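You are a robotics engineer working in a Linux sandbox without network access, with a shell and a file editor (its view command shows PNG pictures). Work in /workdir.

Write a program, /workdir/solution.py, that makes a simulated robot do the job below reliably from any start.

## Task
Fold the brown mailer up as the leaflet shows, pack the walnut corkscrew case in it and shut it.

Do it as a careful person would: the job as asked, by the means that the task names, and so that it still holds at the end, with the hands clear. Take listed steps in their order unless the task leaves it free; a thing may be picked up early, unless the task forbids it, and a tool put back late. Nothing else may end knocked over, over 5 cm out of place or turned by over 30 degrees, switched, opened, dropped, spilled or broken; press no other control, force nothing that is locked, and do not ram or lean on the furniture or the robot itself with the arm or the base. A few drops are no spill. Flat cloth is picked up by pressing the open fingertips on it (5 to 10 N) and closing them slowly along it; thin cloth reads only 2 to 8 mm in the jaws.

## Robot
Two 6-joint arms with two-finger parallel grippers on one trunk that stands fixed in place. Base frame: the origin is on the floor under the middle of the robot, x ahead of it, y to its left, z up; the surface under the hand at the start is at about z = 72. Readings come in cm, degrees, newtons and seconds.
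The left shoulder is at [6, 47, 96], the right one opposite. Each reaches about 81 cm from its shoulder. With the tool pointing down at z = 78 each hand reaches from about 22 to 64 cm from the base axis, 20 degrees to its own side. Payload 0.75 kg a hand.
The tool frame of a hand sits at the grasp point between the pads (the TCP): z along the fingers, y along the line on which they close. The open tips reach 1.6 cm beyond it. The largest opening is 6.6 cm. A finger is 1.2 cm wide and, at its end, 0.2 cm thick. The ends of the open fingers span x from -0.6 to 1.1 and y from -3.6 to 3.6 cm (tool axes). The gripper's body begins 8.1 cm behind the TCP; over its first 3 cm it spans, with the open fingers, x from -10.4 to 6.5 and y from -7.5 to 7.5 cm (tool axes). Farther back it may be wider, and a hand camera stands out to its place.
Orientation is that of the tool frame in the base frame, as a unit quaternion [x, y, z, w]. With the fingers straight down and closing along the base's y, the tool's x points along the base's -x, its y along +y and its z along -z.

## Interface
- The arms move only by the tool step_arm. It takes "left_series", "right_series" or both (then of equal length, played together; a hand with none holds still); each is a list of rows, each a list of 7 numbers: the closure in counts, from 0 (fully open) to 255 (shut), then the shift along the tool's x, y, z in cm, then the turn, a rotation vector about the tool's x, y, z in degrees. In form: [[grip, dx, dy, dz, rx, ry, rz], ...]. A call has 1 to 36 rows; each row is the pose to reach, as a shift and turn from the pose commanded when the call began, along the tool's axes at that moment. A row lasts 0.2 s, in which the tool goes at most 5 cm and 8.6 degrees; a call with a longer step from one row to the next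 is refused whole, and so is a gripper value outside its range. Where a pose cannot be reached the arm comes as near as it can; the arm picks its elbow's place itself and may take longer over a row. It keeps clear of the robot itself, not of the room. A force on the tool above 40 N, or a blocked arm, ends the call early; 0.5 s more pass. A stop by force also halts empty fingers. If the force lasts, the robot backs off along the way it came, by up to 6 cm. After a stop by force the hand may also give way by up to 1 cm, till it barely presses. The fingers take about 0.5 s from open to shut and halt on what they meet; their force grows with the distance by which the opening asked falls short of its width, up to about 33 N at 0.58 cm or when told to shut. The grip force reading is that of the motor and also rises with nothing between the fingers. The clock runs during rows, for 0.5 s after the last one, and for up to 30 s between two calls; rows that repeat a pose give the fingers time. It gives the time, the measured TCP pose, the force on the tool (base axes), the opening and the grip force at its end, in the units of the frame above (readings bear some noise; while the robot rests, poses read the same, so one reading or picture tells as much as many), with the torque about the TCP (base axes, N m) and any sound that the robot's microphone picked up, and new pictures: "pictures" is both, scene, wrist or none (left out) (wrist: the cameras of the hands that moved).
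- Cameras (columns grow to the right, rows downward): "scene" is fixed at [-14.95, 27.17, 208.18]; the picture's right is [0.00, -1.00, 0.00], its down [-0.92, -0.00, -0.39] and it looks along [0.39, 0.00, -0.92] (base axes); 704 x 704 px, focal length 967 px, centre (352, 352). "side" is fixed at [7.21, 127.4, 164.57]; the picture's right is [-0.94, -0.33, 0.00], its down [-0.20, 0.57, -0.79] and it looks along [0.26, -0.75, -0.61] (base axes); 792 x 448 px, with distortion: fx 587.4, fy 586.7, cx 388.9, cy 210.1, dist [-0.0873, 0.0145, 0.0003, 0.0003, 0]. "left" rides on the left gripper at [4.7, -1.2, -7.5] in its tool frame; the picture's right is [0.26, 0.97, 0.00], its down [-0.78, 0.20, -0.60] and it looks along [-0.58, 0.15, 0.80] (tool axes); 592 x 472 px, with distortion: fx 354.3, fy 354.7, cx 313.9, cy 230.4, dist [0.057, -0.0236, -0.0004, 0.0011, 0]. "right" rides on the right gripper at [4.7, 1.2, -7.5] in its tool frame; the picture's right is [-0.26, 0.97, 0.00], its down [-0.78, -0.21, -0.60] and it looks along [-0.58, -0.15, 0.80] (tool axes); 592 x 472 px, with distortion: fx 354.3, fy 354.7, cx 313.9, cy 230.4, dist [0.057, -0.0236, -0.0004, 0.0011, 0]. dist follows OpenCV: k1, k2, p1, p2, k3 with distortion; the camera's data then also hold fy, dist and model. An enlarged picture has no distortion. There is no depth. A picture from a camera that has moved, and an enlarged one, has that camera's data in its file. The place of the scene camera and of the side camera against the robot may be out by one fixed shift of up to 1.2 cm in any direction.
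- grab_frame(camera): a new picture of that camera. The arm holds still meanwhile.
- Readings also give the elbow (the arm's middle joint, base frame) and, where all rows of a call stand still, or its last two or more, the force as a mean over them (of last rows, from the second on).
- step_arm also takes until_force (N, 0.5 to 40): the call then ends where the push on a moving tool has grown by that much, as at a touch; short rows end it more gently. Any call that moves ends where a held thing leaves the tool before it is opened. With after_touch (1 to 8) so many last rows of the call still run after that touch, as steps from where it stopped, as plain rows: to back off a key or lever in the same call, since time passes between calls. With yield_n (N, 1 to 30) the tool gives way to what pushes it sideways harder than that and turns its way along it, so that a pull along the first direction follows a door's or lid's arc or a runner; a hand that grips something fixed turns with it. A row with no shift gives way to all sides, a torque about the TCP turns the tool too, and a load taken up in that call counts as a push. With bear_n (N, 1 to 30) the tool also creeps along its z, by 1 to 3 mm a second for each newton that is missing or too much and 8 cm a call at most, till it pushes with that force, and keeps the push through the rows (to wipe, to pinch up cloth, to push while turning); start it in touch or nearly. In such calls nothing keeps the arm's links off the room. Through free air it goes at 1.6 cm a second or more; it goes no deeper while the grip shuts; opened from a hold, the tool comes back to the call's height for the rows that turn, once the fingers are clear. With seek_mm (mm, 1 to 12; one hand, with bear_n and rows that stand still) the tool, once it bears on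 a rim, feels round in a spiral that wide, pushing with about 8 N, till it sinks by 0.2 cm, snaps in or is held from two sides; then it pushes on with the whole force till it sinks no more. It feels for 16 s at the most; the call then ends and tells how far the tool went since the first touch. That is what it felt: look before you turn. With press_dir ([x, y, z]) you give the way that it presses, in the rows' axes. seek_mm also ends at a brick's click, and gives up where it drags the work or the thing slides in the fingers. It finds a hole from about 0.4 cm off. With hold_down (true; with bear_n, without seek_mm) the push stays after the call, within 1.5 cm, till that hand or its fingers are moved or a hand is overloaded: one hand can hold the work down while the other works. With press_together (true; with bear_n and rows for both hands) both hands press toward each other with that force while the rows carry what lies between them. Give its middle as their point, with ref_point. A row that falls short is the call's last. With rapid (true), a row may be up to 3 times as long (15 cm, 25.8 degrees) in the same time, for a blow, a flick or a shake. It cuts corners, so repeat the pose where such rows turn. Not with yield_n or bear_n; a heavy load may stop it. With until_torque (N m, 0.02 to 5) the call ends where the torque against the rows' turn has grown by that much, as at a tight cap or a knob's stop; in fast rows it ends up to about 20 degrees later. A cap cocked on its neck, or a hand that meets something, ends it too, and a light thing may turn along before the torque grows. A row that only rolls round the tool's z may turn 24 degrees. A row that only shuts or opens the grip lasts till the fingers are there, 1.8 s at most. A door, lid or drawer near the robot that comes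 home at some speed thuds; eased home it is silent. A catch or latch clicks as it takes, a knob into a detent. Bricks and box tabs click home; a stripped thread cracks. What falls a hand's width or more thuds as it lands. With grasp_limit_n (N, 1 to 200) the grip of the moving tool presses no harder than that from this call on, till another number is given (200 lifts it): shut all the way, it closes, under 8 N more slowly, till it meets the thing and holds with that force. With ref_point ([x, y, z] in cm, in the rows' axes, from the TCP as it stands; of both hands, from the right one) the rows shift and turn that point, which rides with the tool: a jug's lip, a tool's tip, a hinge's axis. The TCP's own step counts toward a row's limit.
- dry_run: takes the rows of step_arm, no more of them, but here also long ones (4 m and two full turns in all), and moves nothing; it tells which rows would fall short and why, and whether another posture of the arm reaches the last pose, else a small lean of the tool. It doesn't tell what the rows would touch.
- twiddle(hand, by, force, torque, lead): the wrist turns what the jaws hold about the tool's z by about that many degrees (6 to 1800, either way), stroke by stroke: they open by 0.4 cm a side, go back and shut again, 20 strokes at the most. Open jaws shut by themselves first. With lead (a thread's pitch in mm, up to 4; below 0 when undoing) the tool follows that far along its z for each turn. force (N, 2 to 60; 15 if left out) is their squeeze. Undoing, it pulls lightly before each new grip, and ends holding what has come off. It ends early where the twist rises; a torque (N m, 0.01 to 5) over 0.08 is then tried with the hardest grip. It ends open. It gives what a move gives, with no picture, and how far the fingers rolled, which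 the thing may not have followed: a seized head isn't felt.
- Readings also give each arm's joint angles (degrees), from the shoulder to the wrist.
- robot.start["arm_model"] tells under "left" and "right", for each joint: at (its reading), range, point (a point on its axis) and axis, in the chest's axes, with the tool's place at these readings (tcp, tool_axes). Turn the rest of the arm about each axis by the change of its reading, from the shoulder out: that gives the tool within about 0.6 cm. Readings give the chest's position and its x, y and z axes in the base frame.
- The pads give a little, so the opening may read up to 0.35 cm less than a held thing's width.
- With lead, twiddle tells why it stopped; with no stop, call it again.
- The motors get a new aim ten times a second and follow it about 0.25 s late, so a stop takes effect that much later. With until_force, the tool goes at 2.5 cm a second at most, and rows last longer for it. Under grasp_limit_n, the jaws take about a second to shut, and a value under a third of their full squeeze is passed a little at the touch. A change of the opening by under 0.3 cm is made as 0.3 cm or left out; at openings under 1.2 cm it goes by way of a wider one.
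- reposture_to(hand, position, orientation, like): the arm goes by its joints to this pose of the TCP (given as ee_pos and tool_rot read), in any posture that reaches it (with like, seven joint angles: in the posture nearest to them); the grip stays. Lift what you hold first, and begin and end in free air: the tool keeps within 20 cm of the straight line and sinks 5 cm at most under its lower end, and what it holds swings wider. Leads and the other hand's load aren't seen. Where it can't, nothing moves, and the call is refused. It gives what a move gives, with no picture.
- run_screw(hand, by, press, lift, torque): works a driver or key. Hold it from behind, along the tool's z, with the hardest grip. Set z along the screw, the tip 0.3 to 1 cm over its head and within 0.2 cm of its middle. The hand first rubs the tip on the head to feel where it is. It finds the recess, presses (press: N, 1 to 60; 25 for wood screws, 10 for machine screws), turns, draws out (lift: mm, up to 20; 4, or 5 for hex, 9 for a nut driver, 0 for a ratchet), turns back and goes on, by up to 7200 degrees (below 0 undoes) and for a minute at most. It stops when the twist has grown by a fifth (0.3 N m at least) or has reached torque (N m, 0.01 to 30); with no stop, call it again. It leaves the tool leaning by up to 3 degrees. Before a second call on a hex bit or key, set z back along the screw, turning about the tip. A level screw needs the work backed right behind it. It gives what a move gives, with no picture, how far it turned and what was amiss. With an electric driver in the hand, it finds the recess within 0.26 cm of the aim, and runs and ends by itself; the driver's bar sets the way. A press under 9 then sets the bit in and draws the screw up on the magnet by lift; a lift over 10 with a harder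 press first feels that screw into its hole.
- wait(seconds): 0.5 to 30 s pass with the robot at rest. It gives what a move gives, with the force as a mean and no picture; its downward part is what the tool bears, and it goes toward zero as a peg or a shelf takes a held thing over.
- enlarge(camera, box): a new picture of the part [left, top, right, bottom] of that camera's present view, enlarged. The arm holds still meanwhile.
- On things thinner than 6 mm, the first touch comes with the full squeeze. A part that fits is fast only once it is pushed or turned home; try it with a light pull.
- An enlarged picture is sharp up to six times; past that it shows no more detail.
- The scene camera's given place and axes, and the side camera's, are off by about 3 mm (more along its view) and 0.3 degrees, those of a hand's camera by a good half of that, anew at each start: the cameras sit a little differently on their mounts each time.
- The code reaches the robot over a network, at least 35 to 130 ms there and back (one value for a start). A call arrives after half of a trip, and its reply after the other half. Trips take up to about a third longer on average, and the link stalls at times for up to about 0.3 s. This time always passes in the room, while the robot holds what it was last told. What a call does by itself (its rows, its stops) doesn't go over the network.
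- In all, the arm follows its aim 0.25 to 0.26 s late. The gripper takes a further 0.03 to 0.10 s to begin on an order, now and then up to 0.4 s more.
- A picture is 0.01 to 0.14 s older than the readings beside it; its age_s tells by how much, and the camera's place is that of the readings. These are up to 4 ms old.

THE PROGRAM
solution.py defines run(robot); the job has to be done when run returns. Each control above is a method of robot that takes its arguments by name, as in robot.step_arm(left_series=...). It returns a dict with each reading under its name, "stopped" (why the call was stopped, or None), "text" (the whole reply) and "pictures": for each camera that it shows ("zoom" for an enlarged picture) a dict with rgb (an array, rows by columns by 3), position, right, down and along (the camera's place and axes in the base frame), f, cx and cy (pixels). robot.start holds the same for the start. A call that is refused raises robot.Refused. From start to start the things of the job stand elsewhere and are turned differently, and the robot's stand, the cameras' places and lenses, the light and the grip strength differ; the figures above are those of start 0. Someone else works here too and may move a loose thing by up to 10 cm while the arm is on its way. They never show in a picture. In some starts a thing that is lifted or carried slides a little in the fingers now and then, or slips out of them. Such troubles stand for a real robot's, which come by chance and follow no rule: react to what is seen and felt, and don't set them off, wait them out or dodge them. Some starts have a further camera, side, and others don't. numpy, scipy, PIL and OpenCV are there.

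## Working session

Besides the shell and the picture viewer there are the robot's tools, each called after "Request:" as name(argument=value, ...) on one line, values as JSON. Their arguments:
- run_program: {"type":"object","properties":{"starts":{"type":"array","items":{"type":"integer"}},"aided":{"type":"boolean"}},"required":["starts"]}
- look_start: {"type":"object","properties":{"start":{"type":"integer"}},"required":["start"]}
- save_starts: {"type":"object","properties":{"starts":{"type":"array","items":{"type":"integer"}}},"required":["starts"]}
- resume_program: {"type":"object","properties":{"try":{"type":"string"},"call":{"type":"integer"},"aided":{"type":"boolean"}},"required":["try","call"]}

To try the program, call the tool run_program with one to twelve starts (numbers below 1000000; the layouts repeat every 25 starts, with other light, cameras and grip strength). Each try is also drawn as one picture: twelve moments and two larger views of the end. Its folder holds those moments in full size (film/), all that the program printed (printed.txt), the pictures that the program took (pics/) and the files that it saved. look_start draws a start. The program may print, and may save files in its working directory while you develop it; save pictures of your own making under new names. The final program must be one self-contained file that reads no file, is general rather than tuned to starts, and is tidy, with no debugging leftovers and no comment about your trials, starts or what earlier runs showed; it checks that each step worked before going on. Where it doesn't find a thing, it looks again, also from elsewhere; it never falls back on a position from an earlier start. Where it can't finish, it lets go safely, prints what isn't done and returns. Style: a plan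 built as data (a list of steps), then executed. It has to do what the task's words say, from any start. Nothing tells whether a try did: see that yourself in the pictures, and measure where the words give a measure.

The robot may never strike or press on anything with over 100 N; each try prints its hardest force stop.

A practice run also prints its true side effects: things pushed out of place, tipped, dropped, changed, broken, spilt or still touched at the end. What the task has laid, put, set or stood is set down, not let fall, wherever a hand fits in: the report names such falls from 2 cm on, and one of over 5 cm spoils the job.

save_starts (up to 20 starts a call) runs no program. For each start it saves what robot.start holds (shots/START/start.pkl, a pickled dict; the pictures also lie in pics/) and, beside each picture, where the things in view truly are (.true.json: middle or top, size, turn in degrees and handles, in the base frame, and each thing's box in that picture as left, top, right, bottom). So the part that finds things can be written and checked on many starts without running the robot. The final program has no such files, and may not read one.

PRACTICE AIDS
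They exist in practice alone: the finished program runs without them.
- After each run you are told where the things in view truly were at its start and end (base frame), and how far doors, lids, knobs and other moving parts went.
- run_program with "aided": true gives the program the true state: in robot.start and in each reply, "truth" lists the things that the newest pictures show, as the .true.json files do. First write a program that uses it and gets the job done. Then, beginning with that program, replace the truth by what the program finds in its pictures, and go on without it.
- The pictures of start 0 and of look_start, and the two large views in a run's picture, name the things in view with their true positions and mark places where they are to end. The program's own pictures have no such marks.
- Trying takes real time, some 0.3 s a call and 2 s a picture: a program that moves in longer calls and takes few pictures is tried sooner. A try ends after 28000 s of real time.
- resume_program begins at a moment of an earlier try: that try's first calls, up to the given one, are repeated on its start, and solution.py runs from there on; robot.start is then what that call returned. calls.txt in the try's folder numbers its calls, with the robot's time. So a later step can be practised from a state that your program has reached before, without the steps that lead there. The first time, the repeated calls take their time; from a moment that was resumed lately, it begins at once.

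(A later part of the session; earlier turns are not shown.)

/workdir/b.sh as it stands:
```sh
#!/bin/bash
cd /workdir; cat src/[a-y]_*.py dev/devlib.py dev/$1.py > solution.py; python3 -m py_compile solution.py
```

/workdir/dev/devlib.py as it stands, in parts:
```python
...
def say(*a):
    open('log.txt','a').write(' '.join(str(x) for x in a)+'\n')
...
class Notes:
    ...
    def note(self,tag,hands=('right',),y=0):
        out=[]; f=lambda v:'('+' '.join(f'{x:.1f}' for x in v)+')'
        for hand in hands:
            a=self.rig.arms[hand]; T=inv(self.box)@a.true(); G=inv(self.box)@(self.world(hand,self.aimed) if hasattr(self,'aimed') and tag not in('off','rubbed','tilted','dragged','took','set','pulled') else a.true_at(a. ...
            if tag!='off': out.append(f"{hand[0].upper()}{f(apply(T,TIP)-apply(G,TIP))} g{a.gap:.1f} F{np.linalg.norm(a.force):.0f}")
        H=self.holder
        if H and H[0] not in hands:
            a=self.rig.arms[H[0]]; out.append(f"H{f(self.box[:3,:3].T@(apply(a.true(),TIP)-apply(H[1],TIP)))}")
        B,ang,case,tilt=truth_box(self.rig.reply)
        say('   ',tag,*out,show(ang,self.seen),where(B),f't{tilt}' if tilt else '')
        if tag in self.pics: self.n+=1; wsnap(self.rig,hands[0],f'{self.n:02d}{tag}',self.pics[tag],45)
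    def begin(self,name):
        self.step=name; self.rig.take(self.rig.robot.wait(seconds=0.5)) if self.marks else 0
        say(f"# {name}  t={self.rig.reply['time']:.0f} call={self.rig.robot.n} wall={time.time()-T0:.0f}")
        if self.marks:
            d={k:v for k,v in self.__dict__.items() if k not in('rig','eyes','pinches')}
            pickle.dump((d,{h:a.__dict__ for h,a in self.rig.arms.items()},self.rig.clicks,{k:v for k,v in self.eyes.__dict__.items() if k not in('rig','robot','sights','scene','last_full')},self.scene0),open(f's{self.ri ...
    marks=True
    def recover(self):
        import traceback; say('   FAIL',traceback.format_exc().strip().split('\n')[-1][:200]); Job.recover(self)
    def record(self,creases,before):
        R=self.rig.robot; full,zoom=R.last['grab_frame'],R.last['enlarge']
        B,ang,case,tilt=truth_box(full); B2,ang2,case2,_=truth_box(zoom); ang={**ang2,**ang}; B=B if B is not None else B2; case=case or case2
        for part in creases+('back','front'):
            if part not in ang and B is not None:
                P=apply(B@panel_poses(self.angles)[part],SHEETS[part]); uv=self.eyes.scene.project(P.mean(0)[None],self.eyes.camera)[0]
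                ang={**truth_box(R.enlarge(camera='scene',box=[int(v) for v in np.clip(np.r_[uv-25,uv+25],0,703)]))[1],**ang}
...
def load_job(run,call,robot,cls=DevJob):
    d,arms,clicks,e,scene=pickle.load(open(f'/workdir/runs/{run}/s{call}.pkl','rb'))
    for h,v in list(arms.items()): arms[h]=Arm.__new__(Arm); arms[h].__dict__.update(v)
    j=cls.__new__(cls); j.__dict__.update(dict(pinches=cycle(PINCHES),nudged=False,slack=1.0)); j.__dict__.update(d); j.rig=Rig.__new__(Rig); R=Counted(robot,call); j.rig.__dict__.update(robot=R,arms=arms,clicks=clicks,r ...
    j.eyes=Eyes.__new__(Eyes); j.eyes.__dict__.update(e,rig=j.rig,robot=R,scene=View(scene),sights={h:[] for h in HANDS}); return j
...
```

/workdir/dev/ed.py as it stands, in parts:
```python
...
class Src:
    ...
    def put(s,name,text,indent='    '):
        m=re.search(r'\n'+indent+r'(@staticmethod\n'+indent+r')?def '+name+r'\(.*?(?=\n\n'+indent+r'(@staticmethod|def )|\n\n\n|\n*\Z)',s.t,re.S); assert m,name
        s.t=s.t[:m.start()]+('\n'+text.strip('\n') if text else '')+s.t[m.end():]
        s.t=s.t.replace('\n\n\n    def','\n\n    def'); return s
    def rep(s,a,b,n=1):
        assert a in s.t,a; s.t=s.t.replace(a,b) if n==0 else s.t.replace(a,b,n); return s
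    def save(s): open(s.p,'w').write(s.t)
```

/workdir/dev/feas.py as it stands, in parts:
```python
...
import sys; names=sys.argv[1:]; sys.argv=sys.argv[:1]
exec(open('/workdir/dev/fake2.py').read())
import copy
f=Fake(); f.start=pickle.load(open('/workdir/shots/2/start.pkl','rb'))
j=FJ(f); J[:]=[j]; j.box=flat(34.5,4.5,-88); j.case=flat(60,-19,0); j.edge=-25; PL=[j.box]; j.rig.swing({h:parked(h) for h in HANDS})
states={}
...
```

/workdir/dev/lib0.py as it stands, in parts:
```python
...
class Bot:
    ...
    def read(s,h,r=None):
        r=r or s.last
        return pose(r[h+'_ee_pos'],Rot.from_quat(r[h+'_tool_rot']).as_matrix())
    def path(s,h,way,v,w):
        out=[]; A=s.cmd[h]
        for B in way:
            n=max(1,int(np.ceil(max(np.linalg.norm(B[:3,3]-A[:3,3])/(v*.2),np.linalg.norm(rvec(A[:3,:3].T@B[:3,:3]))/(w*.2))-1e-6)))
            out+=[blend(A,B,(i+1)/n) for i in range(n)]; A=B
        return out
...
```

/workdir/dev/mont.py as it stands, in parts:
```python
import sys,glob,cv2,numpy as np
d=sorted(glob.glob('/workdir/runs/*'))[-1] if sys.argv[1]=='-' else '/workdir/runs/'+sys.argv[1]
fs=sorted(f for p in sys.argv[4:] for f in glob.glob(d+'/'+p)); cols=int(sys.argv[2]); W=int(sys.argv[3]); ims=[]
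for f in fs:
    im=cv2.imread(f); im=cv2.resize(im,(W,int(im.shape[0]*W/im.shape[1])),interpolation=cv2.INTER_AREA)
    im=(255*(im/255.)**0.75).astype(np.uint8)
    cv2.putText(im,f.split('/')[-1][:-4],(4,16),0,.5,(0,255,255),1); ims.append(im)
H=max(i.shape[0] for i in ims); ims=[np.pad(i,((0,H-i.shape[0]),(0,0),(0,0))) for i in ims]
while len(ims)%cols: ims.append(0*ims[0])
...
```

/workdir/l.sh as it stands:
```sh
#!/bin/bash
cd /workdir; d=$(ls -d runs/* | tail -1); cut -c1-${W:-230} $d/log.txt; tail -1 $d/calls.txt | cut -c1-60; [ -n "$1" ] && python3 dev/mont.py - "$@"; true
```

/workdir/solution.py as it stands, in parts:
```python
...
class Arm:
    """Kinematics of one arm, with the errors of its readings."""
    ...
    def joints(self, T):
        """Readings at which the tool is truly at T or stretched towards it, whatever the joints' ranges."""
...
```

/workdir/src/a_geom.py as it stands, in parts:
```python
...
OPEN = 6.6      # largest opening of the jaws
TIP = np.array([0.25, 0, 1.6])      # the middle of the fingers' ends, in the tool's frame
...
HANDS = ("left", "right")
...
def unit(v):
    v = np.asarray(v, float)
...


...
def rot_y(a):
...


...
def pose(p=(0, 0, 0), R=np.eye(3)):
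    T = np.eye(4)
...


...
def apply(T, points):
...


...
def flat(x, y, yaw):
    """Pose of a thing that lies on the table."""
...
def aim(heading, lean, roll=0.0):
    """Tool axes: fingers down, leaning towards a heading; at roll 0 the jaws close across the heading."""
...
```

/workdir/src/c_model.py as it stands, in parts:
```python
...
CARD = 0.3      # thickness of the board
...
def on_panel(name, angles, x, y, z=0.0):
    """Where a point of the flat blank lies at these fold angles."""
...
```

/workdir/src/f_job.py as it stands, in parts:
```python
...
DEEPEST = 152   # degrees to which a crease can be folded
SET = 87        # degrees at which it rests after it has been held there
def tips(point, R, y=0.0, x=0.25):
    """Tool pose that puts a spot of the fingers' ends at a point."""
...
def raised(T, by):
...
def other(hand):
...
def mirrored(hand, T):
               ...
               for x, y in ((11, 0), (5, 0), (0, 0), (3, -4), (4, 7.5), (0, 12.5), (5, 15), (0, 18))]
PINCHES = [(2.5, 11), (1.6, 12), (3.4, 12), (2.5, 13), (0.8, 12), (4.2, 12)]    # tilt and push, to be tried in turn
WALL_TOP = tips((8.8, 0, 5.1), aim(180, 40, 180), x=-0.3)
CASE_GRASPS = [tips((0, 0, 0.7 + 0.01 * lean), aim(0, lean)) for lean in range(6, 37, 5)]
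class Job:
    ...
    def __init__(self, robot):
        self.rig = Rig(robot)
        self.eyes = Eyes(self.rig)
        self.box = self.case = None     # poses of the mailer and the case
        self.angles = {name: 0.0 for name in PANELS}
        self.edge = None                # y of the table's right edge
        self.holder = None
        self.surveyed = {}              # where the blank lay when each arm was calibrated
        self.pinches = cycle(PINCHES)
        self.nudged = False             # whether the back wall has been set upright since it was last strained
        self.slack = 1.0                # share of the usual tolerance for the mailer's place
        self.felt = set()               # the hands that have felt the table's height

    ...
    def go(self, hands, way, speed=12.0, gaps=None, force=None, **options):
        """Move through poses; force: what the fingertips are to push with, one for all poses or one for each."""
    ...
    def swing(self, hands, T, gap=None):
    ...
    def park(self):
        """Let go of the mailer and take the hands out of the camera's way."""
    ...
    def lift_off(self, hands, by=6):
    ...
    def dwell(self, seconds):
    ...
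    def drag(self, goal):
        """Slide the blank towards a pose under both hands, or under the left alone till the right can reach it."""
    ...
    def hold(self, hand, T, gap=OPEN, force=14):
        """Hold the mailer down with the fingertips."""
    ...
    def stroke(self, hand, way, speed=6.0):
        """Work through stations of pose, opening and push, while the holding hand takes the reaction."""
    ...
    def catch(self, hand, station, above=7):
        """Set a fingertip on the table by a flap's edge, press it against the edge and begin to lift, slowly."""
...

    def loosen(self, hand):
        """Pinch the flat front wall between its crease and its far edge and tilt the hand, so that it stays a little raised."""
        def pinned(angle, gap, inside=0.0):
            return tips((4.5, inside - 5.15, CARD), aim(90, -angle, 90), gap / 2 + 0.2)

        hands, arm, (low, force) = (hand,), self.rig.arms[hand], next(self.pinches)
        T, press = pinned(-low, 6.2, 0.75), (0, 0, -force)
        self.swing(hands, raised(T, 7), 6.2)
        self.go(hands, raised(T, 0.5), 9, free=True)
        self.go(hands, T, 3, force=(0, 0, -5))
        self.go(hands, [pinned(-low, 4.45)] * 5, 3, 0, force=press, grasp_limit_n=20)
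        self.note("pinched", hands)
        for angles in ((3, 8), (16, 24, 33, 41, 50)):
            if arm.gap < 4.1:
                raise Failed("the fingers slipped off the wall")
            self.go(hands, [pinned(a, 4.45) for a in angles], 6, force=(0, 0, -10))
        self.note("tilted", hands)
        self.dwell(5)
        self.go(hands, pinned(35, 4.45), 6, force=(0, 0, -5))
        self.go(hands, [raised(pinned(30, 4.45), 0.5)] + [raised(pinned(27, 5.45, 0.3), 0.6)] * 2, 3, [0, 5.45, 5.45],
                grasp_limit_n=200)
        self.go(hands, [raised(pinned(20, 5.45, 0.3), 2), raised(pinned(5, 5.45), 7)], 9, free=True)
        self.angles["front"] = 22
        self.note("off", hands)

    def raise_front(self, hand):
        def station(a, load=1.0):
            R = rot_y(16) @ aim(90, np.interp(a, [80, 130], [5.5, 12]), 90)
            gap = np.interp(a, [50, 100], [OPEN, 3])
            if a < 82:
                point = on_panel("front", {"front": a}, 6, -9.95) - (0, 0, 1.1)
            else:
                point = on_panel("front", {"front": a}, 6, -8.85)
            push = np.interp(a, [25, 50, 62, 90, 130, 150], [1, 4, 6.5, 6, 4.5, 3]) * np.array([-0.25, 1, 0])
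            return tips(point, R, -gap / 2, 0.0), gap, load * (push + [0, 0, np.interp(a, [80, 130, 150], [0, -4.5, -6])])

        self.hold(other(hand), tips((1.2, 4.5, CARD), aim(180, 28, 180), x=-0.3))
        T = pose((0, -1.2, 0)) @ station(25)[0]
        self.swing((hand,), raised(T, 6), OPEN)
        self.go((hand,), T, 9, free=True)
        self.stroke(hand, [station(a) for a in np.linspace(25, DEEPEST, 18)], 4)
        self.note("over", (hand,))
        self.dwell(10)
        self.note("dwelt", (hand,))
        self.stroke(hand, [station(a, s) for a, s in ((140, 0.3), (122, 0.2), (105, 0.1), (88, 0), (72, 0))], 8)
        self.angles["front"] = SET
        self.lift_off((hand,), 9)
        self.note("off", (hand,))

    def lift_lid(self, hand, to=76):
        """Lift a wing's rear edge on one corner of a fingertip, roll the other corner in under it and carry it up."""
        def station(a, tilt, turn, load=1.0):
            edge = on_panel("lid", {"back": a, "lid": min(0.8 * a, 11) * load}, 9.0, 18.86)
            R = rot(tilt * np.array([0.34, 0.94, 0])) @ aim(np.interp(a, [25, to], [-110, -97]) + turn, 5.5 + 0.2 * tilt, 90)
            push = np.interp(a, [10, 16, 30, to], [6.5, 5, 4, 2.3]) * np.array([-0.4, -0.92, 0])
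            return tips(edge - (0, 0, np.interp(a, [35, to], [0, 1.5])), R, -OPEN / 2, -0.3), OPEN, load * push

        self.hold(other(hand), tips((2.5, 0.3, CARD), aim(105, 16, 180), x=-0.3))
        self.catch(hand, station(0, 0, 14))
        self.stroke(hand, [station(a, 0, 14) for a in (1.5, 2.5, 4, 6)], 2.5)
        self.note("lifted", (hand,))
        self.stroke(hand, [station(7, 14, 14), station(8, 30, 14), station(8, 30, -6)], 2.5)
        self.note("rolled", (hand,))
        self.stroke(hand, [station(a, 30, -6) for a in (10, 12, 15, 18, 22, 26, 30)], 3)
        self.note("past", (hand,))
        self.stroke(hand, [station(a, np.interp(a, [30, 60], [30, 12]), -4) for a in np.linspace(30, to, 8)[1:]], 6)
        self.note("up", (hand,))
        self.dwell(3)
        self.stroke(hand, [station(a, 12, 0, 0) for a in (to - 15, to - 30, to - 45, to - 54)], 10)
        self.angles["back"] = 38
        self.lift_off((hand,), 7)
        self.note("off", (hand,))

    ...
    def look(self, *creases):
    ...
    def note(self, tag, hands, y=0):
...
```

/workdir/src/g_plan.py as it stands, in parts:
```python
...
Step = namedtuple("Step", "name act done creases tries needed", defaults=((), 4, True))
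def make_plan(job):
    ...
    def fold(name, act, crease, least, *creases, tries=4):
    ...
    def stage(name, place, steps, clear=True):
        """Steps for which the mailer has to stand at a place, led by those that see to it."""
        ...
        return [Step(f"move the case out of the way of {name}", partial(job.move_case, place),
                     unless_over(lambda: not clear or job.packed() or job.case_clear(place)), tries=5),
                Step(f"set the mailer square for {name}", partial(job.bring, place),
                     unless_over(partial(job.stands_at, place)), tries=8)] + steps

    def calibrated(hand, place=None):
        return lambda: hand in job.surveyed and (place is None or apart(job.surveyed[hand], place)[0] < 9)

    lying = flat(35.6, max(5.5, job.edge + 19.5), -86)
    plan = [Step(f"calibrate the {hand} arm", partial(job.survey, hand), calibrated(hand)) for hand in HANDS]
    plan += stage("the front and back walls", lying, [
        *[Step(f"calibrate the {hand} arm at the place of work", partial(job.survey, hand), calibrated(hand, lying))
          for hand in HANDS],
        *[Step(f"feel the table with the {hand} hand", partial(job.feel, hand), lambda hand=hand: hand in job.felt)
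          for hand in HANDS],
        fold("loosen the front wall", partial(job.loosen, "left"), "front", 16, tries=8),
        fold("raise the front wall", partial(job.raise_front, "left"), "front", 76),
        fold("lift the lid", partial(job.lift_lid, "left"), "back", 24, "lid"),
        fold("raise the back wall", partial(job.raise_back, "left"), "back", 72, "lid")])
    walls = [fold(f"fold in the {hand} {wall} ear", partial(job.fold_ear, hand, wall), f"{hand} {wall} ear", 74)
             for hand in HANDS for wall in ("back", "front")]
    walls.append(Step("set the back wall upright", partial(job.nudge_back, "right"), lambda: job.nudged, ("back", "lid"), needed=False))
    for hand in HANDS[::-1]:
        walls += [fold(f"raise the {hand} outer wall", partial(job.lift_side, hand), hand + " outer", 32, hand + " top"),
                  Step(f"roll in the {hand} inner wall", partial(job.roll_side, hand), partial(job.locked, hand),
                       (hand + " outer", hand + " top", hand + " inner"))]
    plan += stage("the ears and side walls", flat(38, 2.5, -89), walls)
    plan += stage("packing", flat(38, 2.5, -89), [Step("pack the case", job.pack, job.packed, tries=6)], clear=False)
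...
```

```bash
cd /workdir && cat dev/ed.py && cp src/f_job.py dev/f_job_068.py && python3 - <<'EOF'
import sys; sys.path.insert(0,'/workdir/dev')
s=open('/workdir/src/f_job.py').read()
a=s.index('    def loosen(self, hand):'); b=s.index('    def lift_lid(self')
new='''    def raise_front(self, hand):
        """Lift the wall's edge on one corner of a fingertip, roll the other corner in under it and push the wall over."""
        def station(a, load=1.0, tilt=None, turn=None):
            tilt = np.interp(a, [25, 60], [26, 16]) if tilt is None else tilt
            turn = np.interp(a, [25, 60], [6, 0]) if turn is None else turn
            R = rot_y(tilt) @ aim(90 + turn, np.interp(a, [80, 130], [5.5, 12]), 90)
            gap = np.interp(a, [50, 100], [OPEN, 3])
            if a < 82:
                point = on_panel("front", {"front": a}, 6, -9.95) - (0, 0, np.interp(a, [40, 70], [0, 0.9]))
            else:
                point = on_panel("front", {"front": a}, 6, -8.85)
            push = np.interp(a, [40, 62, 90, 130, 150], [8, 6.5, 6, 4.5, 3]) * np.array([-0.25, 1, 0])
            down = np.interp(a, [80, 130, 150], [0, 4.5, 6])
            return tips(point, R, -gap / 2, np.interp(a, [60, 82], [0.85, 0])), gap, load * (push - [0, 0, down])

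        self.hold(other(hand), tips((1.2, 4.5, CARD), aim(180, 28, 180), x=-0.3))
        start = max(self.angles["front"], 14)
        if start < 20:
            self.catch(hand, station(0, 1, 0, -14))
            self.stroke(hand, [station(a, 1, 0, -14) for a in (4, 6, 8, 10)], 2.5)
            self.note("lifted", (hand,))
            self.stroke(hand, [station(11, 1, 13, -14), station(12, 1, 26, -14), station(12)], 2.5)
            self.note("rolled", (hand,))
        else:
            T = pose((0, -1.2, 0)) @ station(start)[0]
            self.swing((hand,), raised(T, 6), OPEN)
            self.go((hand,), T, 9, free=True)
        self.stroke(hand, [station(a) for a in np.linspace(start, 60, 9)] if start < 60 else [station(start)], 3)
        self.note("half", (hand,))
        self.stroke(hand, [station(a) for a in np.linspace(max(start, 60), DEEPEST, 13)[1:]], 4)
        self.note("over", (hand,))
        self.dwell(10)
        self.note("dwelt", (hand,))
        self.stroke(hand, [station(a, s) for a, s in ((140, 0.3), (122, 0.2), (105, 0.1), (88, 0), (72, 0))], 8)
        self.angles["front"] = SET
        self.lift_off((hand,), 9)
        self.note("off", (hand,))

'''
s=s[:a]+new+s[b:]
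s=s.replace('''PINCHES = [(2.5, 11), (1.6, 12), (3.4, 12), (2.5, 13), (0.8, 12), (4.2, 12)]    # tilt and push, to be tried in turn
''','').replace('''        self.pinches = cycle(PINCHES)
''','')
open('/workdir/src/f_job.py','w').write(s)
p=open('/workdir/src/g_plan.py').read()
a=p.index('    lying = flat('); b=p.index('    walls = [fold(')
p=p[:a]+'''    lying = flat(37.8, max(5, job.edge + 19), -87)
    plan = [Step(f"calibrate the {hand} arm", partial(job.survey, hand), calibrated(hand)) for hand in HANDS]
    plan += stage("the front wall", lying, [
        *[Step(f"calibrate the {hand} arm at the place of work", partial(job.survey, hand), calibrated(hand, lying))
          for hand in HANDS],
        *[Step(f"feel the table with the {hand} hand", partial(job.feel, hand), lambda hand=hand: hand in job.felt)
          for hand in HANDS],
        fold("raise the front wall", partial(job.raise_front, "left"), "front", 76, tries=6)])
    plan += stage("the back wall", flat(35, max(4.5, job.edge + 18.5), -85), [
        fold("lift the lid", partial(job.lift_lid, "left"), "back", 24, "lid"),
        fold("raise the back wall", partial(job.raise_back, "left"), "back", 72, "lid")])
'''+p[b:]
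open('/workdir/src/g_plan.py','w').write(p)
d=open('/workdir/dev/devlib.py').read().replace("pinches=cycle(PINCHES),","")
open('/workdir/dev/devlib.py','w').write(d)
EOF
sed -i '/^from itertools import cycle/d' src/a_geom.py; ./b.sh none; sed -i 's/j.box=flat(34.5,4.5,-88)/j.box=flat(37.8,5,-87)/' dev/feas.py;  python3 dev/feas.py 'raise the front' 'lift the lid' 'raise the back' 2>&1 | cut -c1-260
```

```text
import re
class Src:
    def __init__(s,p): s.p=p; s.t=open(p).read()
    def put(s,name,text,indent='    '):
        m=re.search(r'\n'+indent+r'(@staticmethod\n'+indent+r')?def '+name+r'\(.*?(?=\n\n'+indent+r'(@staticmethod|def )|\n\n\n|\n*\Z)',s.t,re.S); assert m,name
        s.t=s.t[:m.start()]+('\n'+text.strip('\n') if text else '')+s.t[m.end():]
        s.t=s.t.replace('\n\n\n    def','\n\n    def'); return s
    def rep(s,a,b,n=1):
        assert a in s.t,a; s.t=s.t.replace(a,b) if n==0 else s.t.replace(a,b,n); return s
    def save(s): open(s.p,'w').write(s.t)
qqqq  qqqq  rqqq  | qqqq  qqqq  qqqq  | qqqq  qqqq  qpqq   raise the front wall 37.8 5.0 -87
1036  0##1  ####  | ##03  ####  ####  | ###0  ####  ####   lift the lid 35.0 4.5 -85
1358  ###0  ####  | ##24  ####  ####  | ###1  ####  ####   raise the back wall 35.0 4.5 -85
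```

```bash
cd /workdir && python3 - <<'EOF'
import sys; sys.path.insert(0,'/workdir/dev')
from ed import Src
s=Src('/workdir/src/f_job.py')
s.rep('''        def station(a, load=1.0, tilt=None, turn=None):
            tilt = np.interp(a, [25, 60], [26, 16]) if tilt is None else tilt
            turn = np.interp(a, [25, 60], [6, 0]) if turn is None else turn
            R = rot_y(tilt) @ aim(90 + turn, np.interp(a, [80, 130], [5.5, 12]), 90)
''','''        def station(a, load=1.0, tilt=16, turn=0):
            R = rot_y(tilt) @ aim(np.interp(a, [25, 60], [96, 90]) + turn, np.interp(a, [80, 130], [5.5, 12]), 90)
''')
s.rep("station(0, 1, 0, -14)","station(0, 1, 0, -18)").rep("station(a, 1, 0, -14)","station(a, 1, 0, -18)").rep("station(11, 1, 13, -14), station(12, 1, 26, -14)","station(11, 1, 8, -18), station(12, 1, 16, -18)")
s.save()
EOF
./b.sh none; python3 dev/feas.py 'raise the front' 2>&1 | cut -c1-260
cat > dev/e36.py <<'EOF'
def run(robot):
    st=os.getcwd().split('start')[-1]; call={'3':81,'9':110,'7':76,'19':85,'13':96,'4':93}[st]
    j=load_job('068_start'+st,call,robot); j.marks=False
    j.pics={'lifted':(0,3.3,1.6),'rolled':(0,3.3,1.6)}
    try:
        j.drag(flat(37.8,5,-87)); j.park(); j.look(); j.raise_front('left'); j.park(); j.look('front')
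    except Failed as e: say('FAIL',e)
EOF
./b.sh e36
```

```text
40##  82##  r623  | 2###  4100  8334  | 0###  2011  q44p   raise the front wall 37.8 5.0 -87
```

Request:
resume_program(try="068_start3", call=81, aided=true)

```text
start 3: the program ran to its end; ended at 154 s after 22 calls; force stops 1, the hardest at 40 N; side effects: mailer back is still touched; picture: runs/070_start3/film.png
truly, at the start (base frame, cm): brown mailer middle [37.5, 12.0, 72.1], turned -67.0 degrees; walnut corkscrew case middle [50.6, -14.5, 73.4], turned -172.0 degrees; brown mailer inside top [37.9, 12.2, 72.3], turned -67.0 degrees; brown mailer left back ear middle [40.1, 24.8, 72.1], turned to 0.0 degrees (shut 90.0, open 0.0); brown mailer left lid wing middle [47.6, 26.6, 72.1], turned to 0.0 degrees (shut 90.0, open 0.0); brown mailer left outer wall middle [33.1, 22.3, 72.1], turned to -0.0 degrees (shut 90.0, open 0.0); brown mailer left wall top middle [32.0, 24.9, 72.1], turned to -0.0 degrees (shut 90.0, open 0.0); brown mailer back wall middle [44.5, 15.0, 72.1], turned to -0.0 degrees (shut 90.0, open 0.0); brown mailer left inner wall middle [31.0, 27.3, 72.1], turned to 0.0 degrees (shut 90.0, open 0.0); brown mailer lid middle [51.3, 17.9, 72.1], turned to -0.0 degrees (shut 90.0, open 0.0); brown mailer right front ear middle [34.9, -0.7, 72.1], turned to -0.0 degrees (shut 90.0, open 0.0); brown mailer tuck flap middle [57.7, 20.7, 72.1], turned to 0.0 degrees (shut 90.0, open 0.0); brown mailer left front ear middle [26.5, 18.9, 72.1], turned to -0.0 degrees (shut 90.0, open 0.0); brown mailer right inner wall middle [44.1, -3.3, 72.1], turned to 0.0 degrees (shut 90.0, open 0.0); brown mailer right wall top middle [43.1, -0.8, 72.1], turned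 to 0.0 degrees (shut 90.0, open 0.0); brown mailer right outer wall middle [42.0, 1.7, 72.1], turned to -0.0 degrees (shut 90.0, open 0.0)
truly, at the end (base frame, cm): brown mailer middle [38.8, 5.3, 72.3], turned -88.0 degrees; walnut corkscrew case middle [60.8, -19.1, 73.4], turned 180.0 degrees; brown mailer inside top [39.2, 5.3, 72.4], turned -88.0 degrees; brown mailer back wall middle [46.3, 5.5, 72.1], turned to 1.7 degrees (shut 90.0, open 0.0); brown mailer left front ear middle [31.4, 15.7, 73.7], turned to 0.1 degrees (shut 90.0, open 0.0); brown mailer front wall middle [31.6, 5.0, 73.8], turned to 31.3 degrees (shut 90.0, open 0.0); brown mailer left outer wall middle [38.4, 16.5, 72.3], turned to 0.4 degrees (shut 90.0, open 0.0); brown mailer right back ear middle [46.5, -5.2, 72.2], turned to 0.8 degrees (shut 90.0, open 0.0); brown mailer right outer wall middle [39.2, -6.0, 72.3], turned to 0.6 degrees (shut 90.0, open 0.0); brown mailer left wall top middle [38.3, 19.2, 72.3], turned to 0.7 degrees (shut 90.0, open 0.0); brown mailer lid middle [53.7, 5.8, 72.2], turned to 0.2 degrees (shut 90.0, open 0.0); brown mailer left inner wall middle [38.2, 21.9, 72.4], turned to -0.0 degrees (shut 90.0, open 0.0); brown mailer right wall top middle [39.3, -8.7, 72.4], turned to 0.9 degrees (shut 90.0, open 0.0); brown mailer left back ear middle [45.8, 16.2, 72.2], turned to 0.6 degrees (shut 90.0, open 0.0); brown mailer right lid wing middle [54.1, -3.6, 72.2], turned to 0.3 degrees (shut 90.0, open 0.0); brown mailer right front ear middle [32.1, -5.7, 73.7], turned to 0.2 degrees (shut 90.0, open 0.0)
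truly, parts that move: brown mailer left back ear turns from 90 (shut) to 0 (open) degrees: 0 at the start, 0 to 0.6 on the way, 0.6 at the end; brown mailer left lid wing turns from 90 (shut) to 0 (open) degrees: 0 at the start, 0 to 0 on the way, 0 at the end; brown mailer left outer wall turns from 90 (shut) to 0 (open) degrees: -0 at the start, -0.1 to 0.4 on the way, 0.4 at the end; brown mailer left wall top turns from 90 (shut) to 0 (open) degrees: -0 at the start, -0 to 0.9 on the way, 0.7 at the end; brown mailer back wall turns from 90 (shut) to 0 (open) degrees: -0 at the start, -0 to 1.7 on the way, 1.7 at the end; brown mailer left inner wall turns from 90 (shut) to 0 (open) degrees: 0 at the start, 0 to 0 on the way, -0 at the end; brown mailer lid turns from 90 (shut) to 0 (open) degrees: -0 at the start, -0 to 0.2 on the way, 0.2 at the end; brown mailer right front ear turns from 90 (shut) to 0 (open) degrees: -0 at the start, -0 to 0.2 on the way, 0.2 at the end
```

```bash
cd /workdir && W=400 ./l.sh
```

```text
    =>  @38.3,5.7 -87  
    held R(0.2 0.0 -0.0) g6.6 F24  @38.3,5.7 -86 
    lifted L(0.4 -0.2 -0.4) g6.6 F16 H(0.6 -0.2 -0.0)  @38.2,5.2 -85 t1
    rolled L(0.3 -0.4 -0.4) g6.6 F22 H(0.6 -0.1 -0.0) F=4 @38.2,5.2 -86 t1
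      TXT stopped in row 9 (right hand): the force on the tool passed its limit at 40 N (the readings are from after the stop); the commanded pose is now the measured one
FAIL stopped in row 9 (right hand): the force on the tool passed its limit at 40 N (the readings are from after the stop); the commanded pose is now the measured one
103 153.6 s step_arm
```

```bash
cd /workdir && python3 - <<'EOF'
import sys; sys.path.insert(0,'/workdir/dev')
from ed import Src
s=Src('/workdir/dev/devlib.py')
s.rep('''apply(H[1],TIP)))}")''','''apply(H[1],TIP)))}"+(f"{(self.box[:3,:3].T@a.force).round().astype(int)}" if self.forces else f"F{np.linalg.norm(a.force):.0f}"))''')
s.rep('''g{a.gap:.1f} F{np.linalg.norm(a.force):.0f}")''','''g{a.gap:.1f} "+(f"{(self.box[:3,:3].T@a.force).round().astype(int)}" if self.forces else f"F{np.linalg.norm(a.force):.0f}"))''')
s.rep("    marks=True\n","    marks=True; forces=False\n")
s.save()
EOF
cat > dev/e36.py <<'EOF'
def run(robot):
    st=os.getcwd().split('start')[-1]; call={'3':81,'9':110,'7':76,'19':85,'13':96,'4':93}[st]
    j=load_job('068_start'+st,call,robot); j.marks=False; j.forces=True
    try:
        j.drag(flat(37.8,5,-87)); j.park(); j.look(); j.slow=3; j.raise_front('left'); j.park(); j.look('front')
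    except Failed as e: say('FAIL',e); j.note('stop',('left',))
EOF
./b.sh e36
```

```text
(no output)
```

Request:
resume_program(try="068_start3", call=81, aided=true)

```text
start 3: the program ran to its end; ended at 147 s after 17 calls; force stops 1, the hardest at 40 N; side effects: mailer front is still touched; picture: runs/071_start3/film.png
truly, at the start (base frame, cm): brown mailer middle [37.5, 12.0, 72.1], turned -67.0 degrees; walnut corkscrew case middle [50.6, -14.5, 73.4], turned -172.0 degrees; brown mailer inside top [37.9, 12.2, 72.3], turned -67.0 degrees; brown mailer left back ear middle [40.1, 24.8, 72.1], turned to 0.0 degrees (shut 90.0, open 0.0); brown mailer left lid wing middle [47.6, 26.6, 72.1], turned to 0.0 degrees (shut 90.0, open 0.0); brown mailer left outer wall middle [33.1, 22.3, 72.1], turned to -0.0 degrees (shut 90.0, open 0.0); brown mailer left wall top middle [32.0, 24.9, 72.1], turned to -0.0 degrees (shut 90.0, open 0.0); brown mailer back wall middle [44.5, 15.0, 72.1], turned to -0.0 degrees (shut 90.0, open 0.0); brown mailer left inner wall middle [31.0, 27.3, 72.1], turned to 0.0 degrees (shut 90.0, open 0.0); brown mailer lid middle [51.3, 17.9, 72.1], turned to -0.0 degrees (shut 90.0, open 0.0); brown mailer right front ear middle [34.9, -0.7, 72.1], turned to -0.0 degrees (shut 90.0, open 0.0); brown mailer tuck flap middle [57.7, 20.7, 72.1], turned to 0.0 degrees (shut 90.0, open 0.0); brown mailer left front ear middle [26.5, 18.9, 72.1], turned to -0.0 degrees (shut 90.0, open 0.0); brown mailer right inner wall middle [44.1, -3.3, 72.1], turned to 0.0 degrees (shut 90.0, open 0.0); brown mailer right wall top middle [43.1, -0.8, 72.1], turned to 0.0 degrees (shut 90.0, open 0.0); brown mailer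 right outer wall middle [42.0, 1.7, 72.1], turned to -0.0 degrees (shut 90.0, open 0.0)
truly, at the end (base frame, cm): brown mailer middle [38.0, 5.5, 72.2], turned -86.0 degrees; walnut corkscrew case middle [60.8, -19.1, 73.4], turned 180.0 degrees; brown mailer inside top [38.4, 5.5, 72.3], turned -86.0 degrees; brown mailer left front ear middle [29.8, 15.6, 72.2], turned to 0.1 degrees (shut 90.0, open 0.0); brown mailer back wall middle [45.6, 6.1, 72.1], turned to 0.0 degrees (shut 90.0, open 0.0); brown mailer front wall middle [30.5, 4.9, 72.2], turned to -0.1 degrees (shut 90.0, open 0.0); brown mailer left outer wall middle [37.1, 16.7, 72.2], turned to 0.1 degrees (shut 90.0, open 0.0); brown mailer right back ear middle [46.3, -4.6, 72.2], turned to 0.3 degrees (shut 90.0, open 0.0); brown mailer left wall top middle [36.9, 19.5, 72.2], turned to 0.7 degrees (shut 90.0, open 0.0); brown mailer right outer wall middle [38.9, -5.7, 72.2], turned to 0.1 degrees (shut 90.0, open 0.0); brown mailer lid middle [52.9, 6.7, 72.2], turned to 0.0 degrees (shut 90.0, open 0.0); brown mailer left inner wall middle [36.7, 22.1, 72.2], turned to -0.0 degrees (shut 90.0, open 0.0); brown mailer right wall top middle [39.1, -8.4, 72.2], turned to 0.9 degrees (shut 90.0, open 0.0); brown mailer left back ear middle [44.6, 16.8, 72.2], turned to 0.1 degrees (shut 90.0, open 0.0); brown mailer right lid wing middle [53.8, -2.7, 72.2], turned to 0.1 degrees (shut 90.0, open 0.0); brown mailer right front ear middle [31.5, -5.7, 72.2], turned to 0.2 degrees (shut 90.0, open 0.0)
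truly, parts that move: brown mailer left back ear turns from 90 (shut) to 0 (open) degrees: 0 at the start, 0 to 0.1 on the way, 0.1 at the end; brown mailer left lid wing turns from 90 (shut) to 0 (open) degrees: 0 at the start, 0 to 0 on the way, 0 at the end; brown mailer left outer wall turns from 90 (shut) to 0 (open) degrees: -0 at the start, -0.1 to 0.1 on the way, 0.1 at the end; brown mailer left wall top turns from 90 (shut) to 0 (open) degrees: -0 at the start, -0 to 0.7 on the way, 0.7 at the end; brown mailer back wall turns from 90 (shut) to 0 (open) degrees: -0 at the start, -0 to -0 on the way, 0 at the end; brown mailer left inner wall turns from 90 (shut) to 0 (open) degrees: 0 at the start, 0 to 0 on the way, -0 at the end; brown mailer lid turns from 90 (shut) to 0 (open) degrees: -0 at the start, -0 to -0 on the way, 0 at the end; brown mailer right front ear turns from 90 (shut) to 0 (open) degrees: -0 at the start, -0 to 0.2 on the way, 0.2 at the end
```

```bash
cd /workdir && W=400 ./l.sh
```

```text
    =>  @38.3,5.8 -86  
    held R(0.2 -0.1 -0.0) g6.6 [-5  3 14]  @38.3,5.8 -86 
      TXT stopped in row 13 (left hand): the force on the tool passed its limit at 40 N (the readings are from after the stop); the commanded pose is now the measured one
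FAIL stopped in row 13 (left hand): the force on the tool passed its limit at 40 N (the readings are from after the stop); the commanded pose is now the measured one
    stop L(0.3 -0.3 0.1) g6.6 [-1 -1  1] H(0.4 -0.4 0.0)[ 7 -9  2]  @38.0,5.5 -86 
98 147.0 s step_arm
```

```bash
cd /workdir && python3 - <<'EOF'
import pickle,glob,sys,numpy as np
np.set_printoptions(precision=2,suppress=True,linewidth=200)
for st,call in {'3':81,'9':110,'7':76,'19':85,'13':96,'4':93,'10':114,'23':74}.items():
    d,arms,*_=pickle.load(open(f'runs/068_start{st}/s{call}.pkl','rb'))
    for h,a in arms.items(): print(st,h[0],'lag',a['lag'],'sag',a['sag'],'shift',a['shift'])
EOF
tail -5 runs/071_start3/calls.txt | cut -c1-300
```

```text
3 l lag [0.08 0.55 0.34 0.1  0.24 0.2 ] sag [-0.06  0.66  0.55 -0.05 -0.1   0.05] shift [-0.48 -0.84 -0.06]
3 r lag [0.08 0.74 0.27 0.31 0.38 0.19] sag [-0.11  0.22 -0.31  0.12  0.13 -0.09] shift [ 0.35 -0.94 -0.27]
9 l lag [0.1  0.61 0.4  0.23 0.25 0.31] sag [ 0.03  0.76  0.32 -0.21  0.12  0.01] shift [-0.47  0.53 -0.05]
9 r lag [0.07 0.76 0.36 0.23 0.33 0.05] sag [-0.02  0.03  0.12  0.03 -0.24  0.18] shift [ 0.37  0.98 -0.02]
7 l lag [0.13 0.63 0.43 0.16 0.32 0.13] sag [ 0.05  0.72  0.51  0.13 -0.23 -0.12] shift [-0.49 -0.43 -0.01]
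7 r lag [0.07 0.76 0.34 0.22 0.3  0.07] sag [ 0.06 -0.06 -0.1   0.13  0.26  0.17] shift [-0.05  0.09 -0.01]
19 l lag [0.07 0.56 0.43 0.07 0.23 0.05] sag [-0.31  0.66  0.43  0.2   0.06 -0.3 ] shift [-0.32 -1.16 -0.03]
19 r lag [0.05 0.62 0.05 0.3  0.53 0.05] sag [-0.14  0.13 -0.29  0.39  0.18 -0.03] shift [-0.69 -0.79 -0.25]
13 l lag [0.09 0.62 0.43 0.11 0.26 0.23] sag [0.06 0.73 0.42 0.07 0.06 0.02] shift [-0.06 -0.3  -0.09]
13 r lag [0.11 0.68 0.22 0.21 0.4  0.21] sag [-0.03 -0.01 -0.15  0.07  0.26 -0.05] shift [-0.43 -0.25 -0.06]
4 l lag [0.06 0.64 0.45 0.11 0.32 0.28] sag [-0.07  0.59  0.5   0.21  0.   -0.29] shift [ 0.58  0.24 -0.08]
4 r lag [0.07 0.7  0.36 0.36 0.22 0.13] sag [-0.03  0.16 -0.14 -0.25  0.05  0.25] shift [-0.18 -0.26 -0.09]
10 l lag [0.11 0.68 0.51 0.21 0.29 0.21] sag [ 0.02  0.64  0.42 -0.09  0.22  0.11] shift [ 0.15 -0.49 -0.03]
10 r lag [0.08 0.57 0.23 0.3  0.33 0.06] sag [-0.07  0.05  0.11 -0.22 -0.18  0.17] shift [ 0.37 -0.68 -0.09]
23 l lag [0.11 0.57 0.42 0.13 0.33 0.29] sag [ 0.15  0.93  0.53  0.09 -0.06  0.11] shift [ 0.77  1.34 -0.03]
23 r lag [0.31 0.49 0.46 0.22 0.21 0.13] sag [ 0.19  0.71  0.5  -1.2  -0.32  0.7 ] shift [-0.03  0.91 -0.09]
94 135.4 s step_arm
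95 137.6 s step_arm
96 142.3 s step_arm
97 143.7 s step_arm
98 147.0 s step_arm
```

```bash
cd /workdir && cat > dev/e37.py <<'EOF'
class Fine(DevJob):
    def catch(self, hand, station, above=7):
        T, gap, push = station
        outside = pose(-1.0 * unit(push)) @ T
        self.swing((hand,), raised(outside, above), gap)
        self.go((hand,), raised(outside, 0.5), 9, free=True); self.note('above',(hand,))
        a=self.rig.arms[hand]; say(a.q,a.sag,a.lag,a.drag)
        way = [(outside, gap, (0, 0, -6))] + [(T, gap, s * push - [0, 0, down]) for s, down in ((0.5, 6), (1, 6), (1, 4), (1, 2), (1, 0))]
        for w in way + [(raised(T, z), gap, push) for z in (0.1, 0.25)]:
            self.stroke(hand, [w], 2.5); self.note(str(np.round(w[2]))+str(a.drag.round()),(hand,))
def run(robot):
    j=load_job('068_start3',81,robot,Fine); j.marks=False; j.forces=True
    try:
        j.drag(flat(37.8,5,-87)); j.park(); j.look(); j.slow=3; j.raise_front('left'); j.park(); j.look('front')
    except Failed as e: say('FAIL',e); j.note('stop',('left',))
EOF
./b.sh e37
```

```text
(no output)
```

Request:
resume_program(try="068_start3", call=81, aided=true)

```text
start 3: the program ran to its end; ended at 191 s after 46 calls; force stops 0; side effects: none; picture: runs/072_start3/film.png
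truly, at the start (base frame, cm): brown mailer middle [37.5, 12.0, 72.1], turned -67.0 degrees; walnut corkscrew case middle [50.6, -14.5, 73.4], turned -172.0 degrees; brown mailer inside top [37.9, 12.2, 72.3], turned -67.0 degrees; brown mailer left back ear middle [40.1, 24.8, 72.1], turned to 0.0 degrees (shut 90.0, open 0.0); brown mailer left lid wing middle [47.6, 26.6, 72.1], turned to 0.0 degrees (shut 90.0, open 0.0); brown mailer left outer wall middle [33.1, 22.3, 72.1], turned to -0.0 degrees (shut 90.0, open 0.0); brown mailer left wall top middle [32.0, 24.9, 72.1], turned to -0.0 degrees (shut 90.0, open 0.0); brown mailer back wall middle [44.5, 15.0, 72.1], turned to -0.0 degrees (shut 90.0, open 0.0); brown mailer left inner wall middle [31.0, 27.3, 72.1], turned to 0.0 degrees (shut 90.0, open 0.0); brown mailer lid middle [51.3, 17.9, 72.1], turned to -0.0 degrees (shut 90.0, open 0.0); brown mailer right front ear middle [34.9, -0.7, 72.1], turned to -0.0 degrees (shut 90.0, open 0.0); brown mailer tuck flap middle [57.7, 20.7, 72.1], turned to 0.0 degrees (shut 90.0, open 0.0); brown mailer left front ear middle [26.5, 18.9, 72.1], turned to -0.0 degrees (shut 90.0, open 0.0); brown mailer right inner wall middle [44.1, -3.3, 72.1], turned to 0.0 degrees (shut 90.0, open 0.0); brown mailer right wall top middle [43.1, -0.8, 72.1], turned to 0.0 degrees (shut 90.0, open 0.0); brown mailer right outer wall middle [42.0, 1.7, 72.1], turned to -0.0 degrees (shut 90.0, open 0.0)
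truly, at the end (base frame, cm): brown mailer middle [38.4, 5.4, 72.2], turned -87.0 degrees; walnut corkscrew case middle [60.8, -19.1, 73.4], turned 180.0 degrees; brown mailer inside top [38.8, 5.4, 72.3], turned -87.0 degrees; brown mailer left front ear middle [32.2, 15.7, 74.4], turned to -10.4 degrees (shut 90.0, open 0.0); brown mailer left inner wall middle [37.6, 22.0, 72.2], turned to -0.0 degrees (shut 90.0, open 0.0); brown mailer left wall top middle [37.7, 19.3, 72.2], turned to 0.9 degrees (shut 90.0, open 0.0); grooved oak batten middle [48.0, 54.0, 81.1], turned -90.0 degrees; brown mailer left outer wall middle [37.9, 16.6, 72.2], turned to 0.1 degrees (shut 90.0, open 0.0); oval beech biscuit middle [29.9, 56.6, 73.7], turned -90.0 degrees; oval beech biscuit middle [34.3, 56.6, 73.7], turned -90.0 degrees; oval beech biscuit middle [38.7, 56.6, 73.7], turned -90.0 degrees; brown mailer right inner wall middle [39.2, -11.3, 72.2], turned to -0.0 degrees (shut 90.0, open 0.0); brown mailer left back ear middle [45.3, 16.4, 72.2], turned to 0.6 degrees (shut 90.0, open 0.0); brown mailer right front ear middle [33.2, -5.6, 74.4], turned to -10.4 degrees (shut 90.0, open 0.0); grooved oak batten middle [55.0, 54.0, 81.1], turned -90.0 degrees; oval beech biscuit middle [43.1, 56.6, 73.7], turned -90.0 degrees
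truly, parts that move: brown mailer left back ear turns from 90 (shut) to 0 (open) degrees: 0 at the start, 0 to 0.7 on the way, 0.6 at the end; brown mailer left lid wing turns from 90 (shut) to 0 (open) degrees: 0 at the start, 0 to 0.1 on the way, 0.1 at the end; brown mailer left outer wall turns from 90 (shut) to 0 (open) degrees: -0 at the start, -0.1 to 0.4 on the way, 0.1 at the end; brown mailer left wall top turns from 90 (shut) to 0 (open) degrees: -0 at the start, -0 to 1.1 on the way, 0.9 at the end; brown mailer back wall turns from 90 (shut) to 0 (open) degrees: -0 at the start, -0 to 1.4 on the way, -0 at the end; brown mailer left inner wall turns from 90 (shut) to 0 (open) degrees: 0 at the start, 0 to 0 on the way, -0 at the end; brown mailer lid turns from 90 (shut) to 0 (open) degrees: -0 at the start, -0 to 0.1 on the way, 0.1 at the end; brown mailer right front ear turns from 90 (shut) to 0 (open) degrees: -0 at the start, -24.5 to 0.2 on the way, -10.4 at the end
```

```bash
cd /workdir && W=200 ./l.sh
```

```text
    =>  @38.3,5.7 -86  
    held R(0.3 -0.0 -0.0) g6.6 [-7  5 14]  @38.2,5.7 -86 
    above L(-0.1 -0.0 0.1) g6.6 [-3 -3  4] H(0.3 -0.0 -0.0)[-5  4 14]  @38.2,5.7 -86 
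[ 56.8  34.3 105.6  -7.2  40.4 169.4] [ 0.21  0.71  0.47 -0.09  0.15  0.23] [0.07 0.63 0.38 0.09 0.29 0.23] [ 1.    1.    0.43 -1.   -1.    1.  ]
    [ 0  0 -6][ 1.  1.  1. -0. -1.  1.] L(-0.1 -0.1 0.0) g6.6 [-4 -3 13] H(0.3 -0.0 -0.0)[-5  5 14]  @38.2,5.6 -86 
    [-1.  4. -6.][-1.  1. -1. -1. -0. -1.] L(-0.1 -0.9 -0.0) g6.6 [-18 -18  23] H(0.4 -0.1 -0.0)[-8 11 13]  @38.1,5.5 -86 
    [-2.  8. -6.][-1.  0. -1. -1. -1. -1.] L(0.3 -0.3 0.0) g6.6 [-19 -20  11] H(0.5 -0.3 -0.0)[-4 13 15]  @37.9,5.4 -85 
    [-2.  8. -4.][-1. -1. -1. -1. -1. -1.] L(0.3 -0.3 0.0) g6.6 [-12 -18   2] H(0.5 -0.3 -0.0)[-4 13 14]  @37.9,5.4 -85 
    [-2.  8. -2.][-1. -1. -1. -1. -1. -1.] L(0.4 -0.3 0.1) g6.6 [-10 -16  -1] H(0.6 -0.2 -0.0)[-6 15 15]  @38.0,5.3 -85 
    [-2.  8.  0.][-1. -1. -1. -1. -1. -1.] L(0.4 -0.2 0.1) g6.6 [-14 -17  -2] H(0.6 -0.2 -0.0)[-6 16 15]  @38.1,5.2 -85 
    [-2.  8.  0.][-1. -1. -1. -1. -0. -1.] L(0.5 -0.2 0.0) g6.6 [-11 -16  -4] H(0.6 -0.2 -0.0)[-7 16 15]  @38.1,5.2 -85 
    [-2.  8.  0.][-1. -1. -1. -1.  1. -1.] L(0.5 -0.2 -0.1) g6.6 [  0 -10  -6] H(0.6 -0.2 -0.0)[-6 16 16]  @38.1,5.2 -85 
    k0 L(0.5 -0.2 -0.5) g6.6 [  7  -6 -13] H(0.6 -0.2 -0.0)[-5 15 15]  @38.1,5.2 -85 
    k3 L(0.5 -0.2 -0.4) g6.6 [  5  -8 -12] H(0.6 -0.2 -0.0)[-5 15 15] F=5 @38.1,5.2 -85 
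    lifted L(0.5 -0.2 -0.4) g6.6 [  5  -8 -12] H(0.6 -0.2 -0.0)[-5 15 15] F=5 @38.1,5.2 -85 
    rolled L(0.3 -0.4 -0.4) g6.6 [-12 -18   4] H(0.6 -0.1 -0.0)[-4 13 15] F=5 @38.1,5.2 -86 
    k0 L(0.1 -0.4 -0.6) g6.6 [ -3 -12 -14] H(0.7 -0.1 0.0)[-4 14 16] F=13 @38.2,5.3 -86 t1
    k3 L(0.0 -0.5 -0.6) g6.6 [ -6 -13 -10] H(0.7 -0.0 0.0)[ 0  9 17] F=27 @38.3,5.3 -87 t1
    k6 L(0.5 0.7 0.3) g6.0 [ 0 -6 -6] H(0.8 -0.0 -0.0)[15 -5 20] F=65 @38.4,5.3 -87 
    half L(0.5 0.7 0.3) g6.0 [ 0 -6 -6] H(0.8 -0.0 -0.0)[15 -5 20] F=65 @38.4,5.3 -87 
    k0 L(-0.1 1.1 0.2) g4.4 [-11 -11   5] H(0.8 -0.0 -0.0)[ 0  9 21] F=96 @38.4,5.3 -87 
    k3 L(-0.0 0.7 0.1) g3.0 [ 1 -1  6] H(0.8 -0.0 -0.0)[12 -5 21] F=113 @38.4,5.3 -87 
    k6 L(0.0 0.2 0.2) g3.0 [-5 -6  7] H(0.8 -0.0 -0.0)[ 5  0 18] F=129 @38.4,5.3 -87 
    k9 L(0.8 -0.1 0.6) g3.0 [-4 -9 15] H(0.8 -0.0 -0.0)[ 4  0 20] F=141 lfe=-12 rfe=-12 @38.4,5.3 -87 
    over L(0.8 -0.1 0.6) g3.0 [-4 -9 15] H(0.8 -0.0 -0.0)[ 4  0 20] F=141 lfe=-12 rfe=-12 @38.4,5.3 -87 
    dwelt L(0.8 -0.0 0.4) g3.0 [-1 -6 11] H(0.8 -0.0 -0.0)[ 5  0 20] F=145 lfe=-24 rfe=-24 @38.4,5.3 -87 
    k0 L(-0.1 0.1 0.1) g2.9 [ 8  5 -8] H(0.7 0.0 -0.0)[-1  4 21] F=102 lfe=-10 rfe=-10 @38.4,5.4 -87 
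    k3 L(0.1 0.1 0.1) g5.0 [ 9  6 -8] H(0.7 0.0 -0.0)[-1  4 21] F=86 lfe=-10 rfe=-10 @38.4,5.4 -87 
    off H(0.7 0.0 -0.0)[ 0  2 22] F=86 lfe=-10 rfe=-10 @38.4,5.4 -87 
    => lfe=-10 rfe=-10 @38.4,5.4 -87  
127 191.4 s enlarge
```

```bash
cd /workdir && python3 - <<'EOF'
import sys; sys.path.insert(0,'/workdir/dev')
from ed import Src
s=Src('/workdir/src/f_job.py')
s.put('catch','''    def catch(self, hand, station):
        """Set a fingertip on the table by a flap's edge, press it against the edge and begin to lift, slowly."""
        T, gap, push = station
        push = np.array(push) * [1, 1, 0]
        outside = pose(-0.8 * unit(push)) @ T
        self.swing((hand,), raised(outside, 7), gap)
        self.go((hand,), raised(outside, 0.5), 9, free=True)
        way = [(outside, gap, (0, 0, -5))] + [(P, gap, s * push - [0, 0, down]) for P, s, down in (
            (outside, 0.3, 3), (outside, 0.7, 3), (T, 0.7, 3), (T, 1, 3), (T, 1, 3), (T, 1, 1.5), (T, 1, 0))]
        self.stroke(hand, way + [(raised(T, z), gap, push) for z in (0.1, 0.25)], 2.5)
''')
s.rep('''            push = np.interp(a, [40, 62, 90, 130, 150], [8, 6.5, 6, 4.5, 3]) * np.array([-0.25, 1, 0])
            down = np.interp(a, [80, 130, 150], [0, 4.5, 6])
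''','''            push = np.interp(a, [25, 45, 62, 90, 130, 150], [9, 7, 6.3, 6, 4.5, 3]) * np.array([np.interp(a, [15, 60], [0.2, -0.25]), 1, 0])
            down = np.interp(a, [0, 4, 15, 40, 80, 130, 150], [0, -4, -4, 0, 0, 4.5, 6])
''')
s.rep("tips((1.2, 4.5, CARD), aim(180, 28, 180), x=-0.3))","tips((1.2, 4.5, CARD), aim(180, 37, 180), x=-0.3), force=13)")
s.rep("for a in (4, 6, 8, 10)], 2.5)","for a in (4, 6, 8, 10, 12)], 2.5)").rep("station(11, 1, 8, -18), station(12, 1, 16, -18), station(12)]","station(13, 1, 8, -18), station(14, 1, 16, -18), station(14)]").rep('max(self.angles["front"], 14)','max(self.angles["front"], 16)')
s.save()
EOF
./b.sh none; python3 dev/feas.py 'raise the front' 2>&1 | cut -c1-260
python3 - <<'EOF'
exec(open('/workdir/solution.py').read())
import pickle
st=pickle.load(open('/workdir/shots/2/start.pkl','rb')); a=Arm('left',st)
for B in (flat(37.8,5,-87),flat(37.8,5,-81),flat(37.8,5,-93),flat(39,7,-87)):
  print([a.joints(B@mirrored('left',tips((6,-9.95,0),rot_y(t)@aim(h,5.5,90),-3.3)))[3:].round() for t,h in((0,78),(16,78),(16,96),(16,90))])
EOF
```

```text
2###  40##  9223  | ####  2#00  5334  | ####  0011  344q   raise the front wall 37.8 5.0 -87
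[array([ -8.,  40., 169.]), array([ 12.,  18., 148.]), array([ 15.,  17., 127.]), array([ 14.,  17., 134.])]
[array([ -8.,  41., 176.]), array([  5.,  17., 163.]), array([  7.,  16., 143.]), array([  6.,  17., 150.])]
[array([ -8.,  38., 162.]), array([ 18.,  19., 134.]), array([ 22.,  19., 113.]), array([ 21.,  19., 120.])]
[array([ -8.,  38., 166.]), array([ 16.,  17., 141.]), array([ 19.,  16., 120.]), array([ 18.,  17., 127.])]
```

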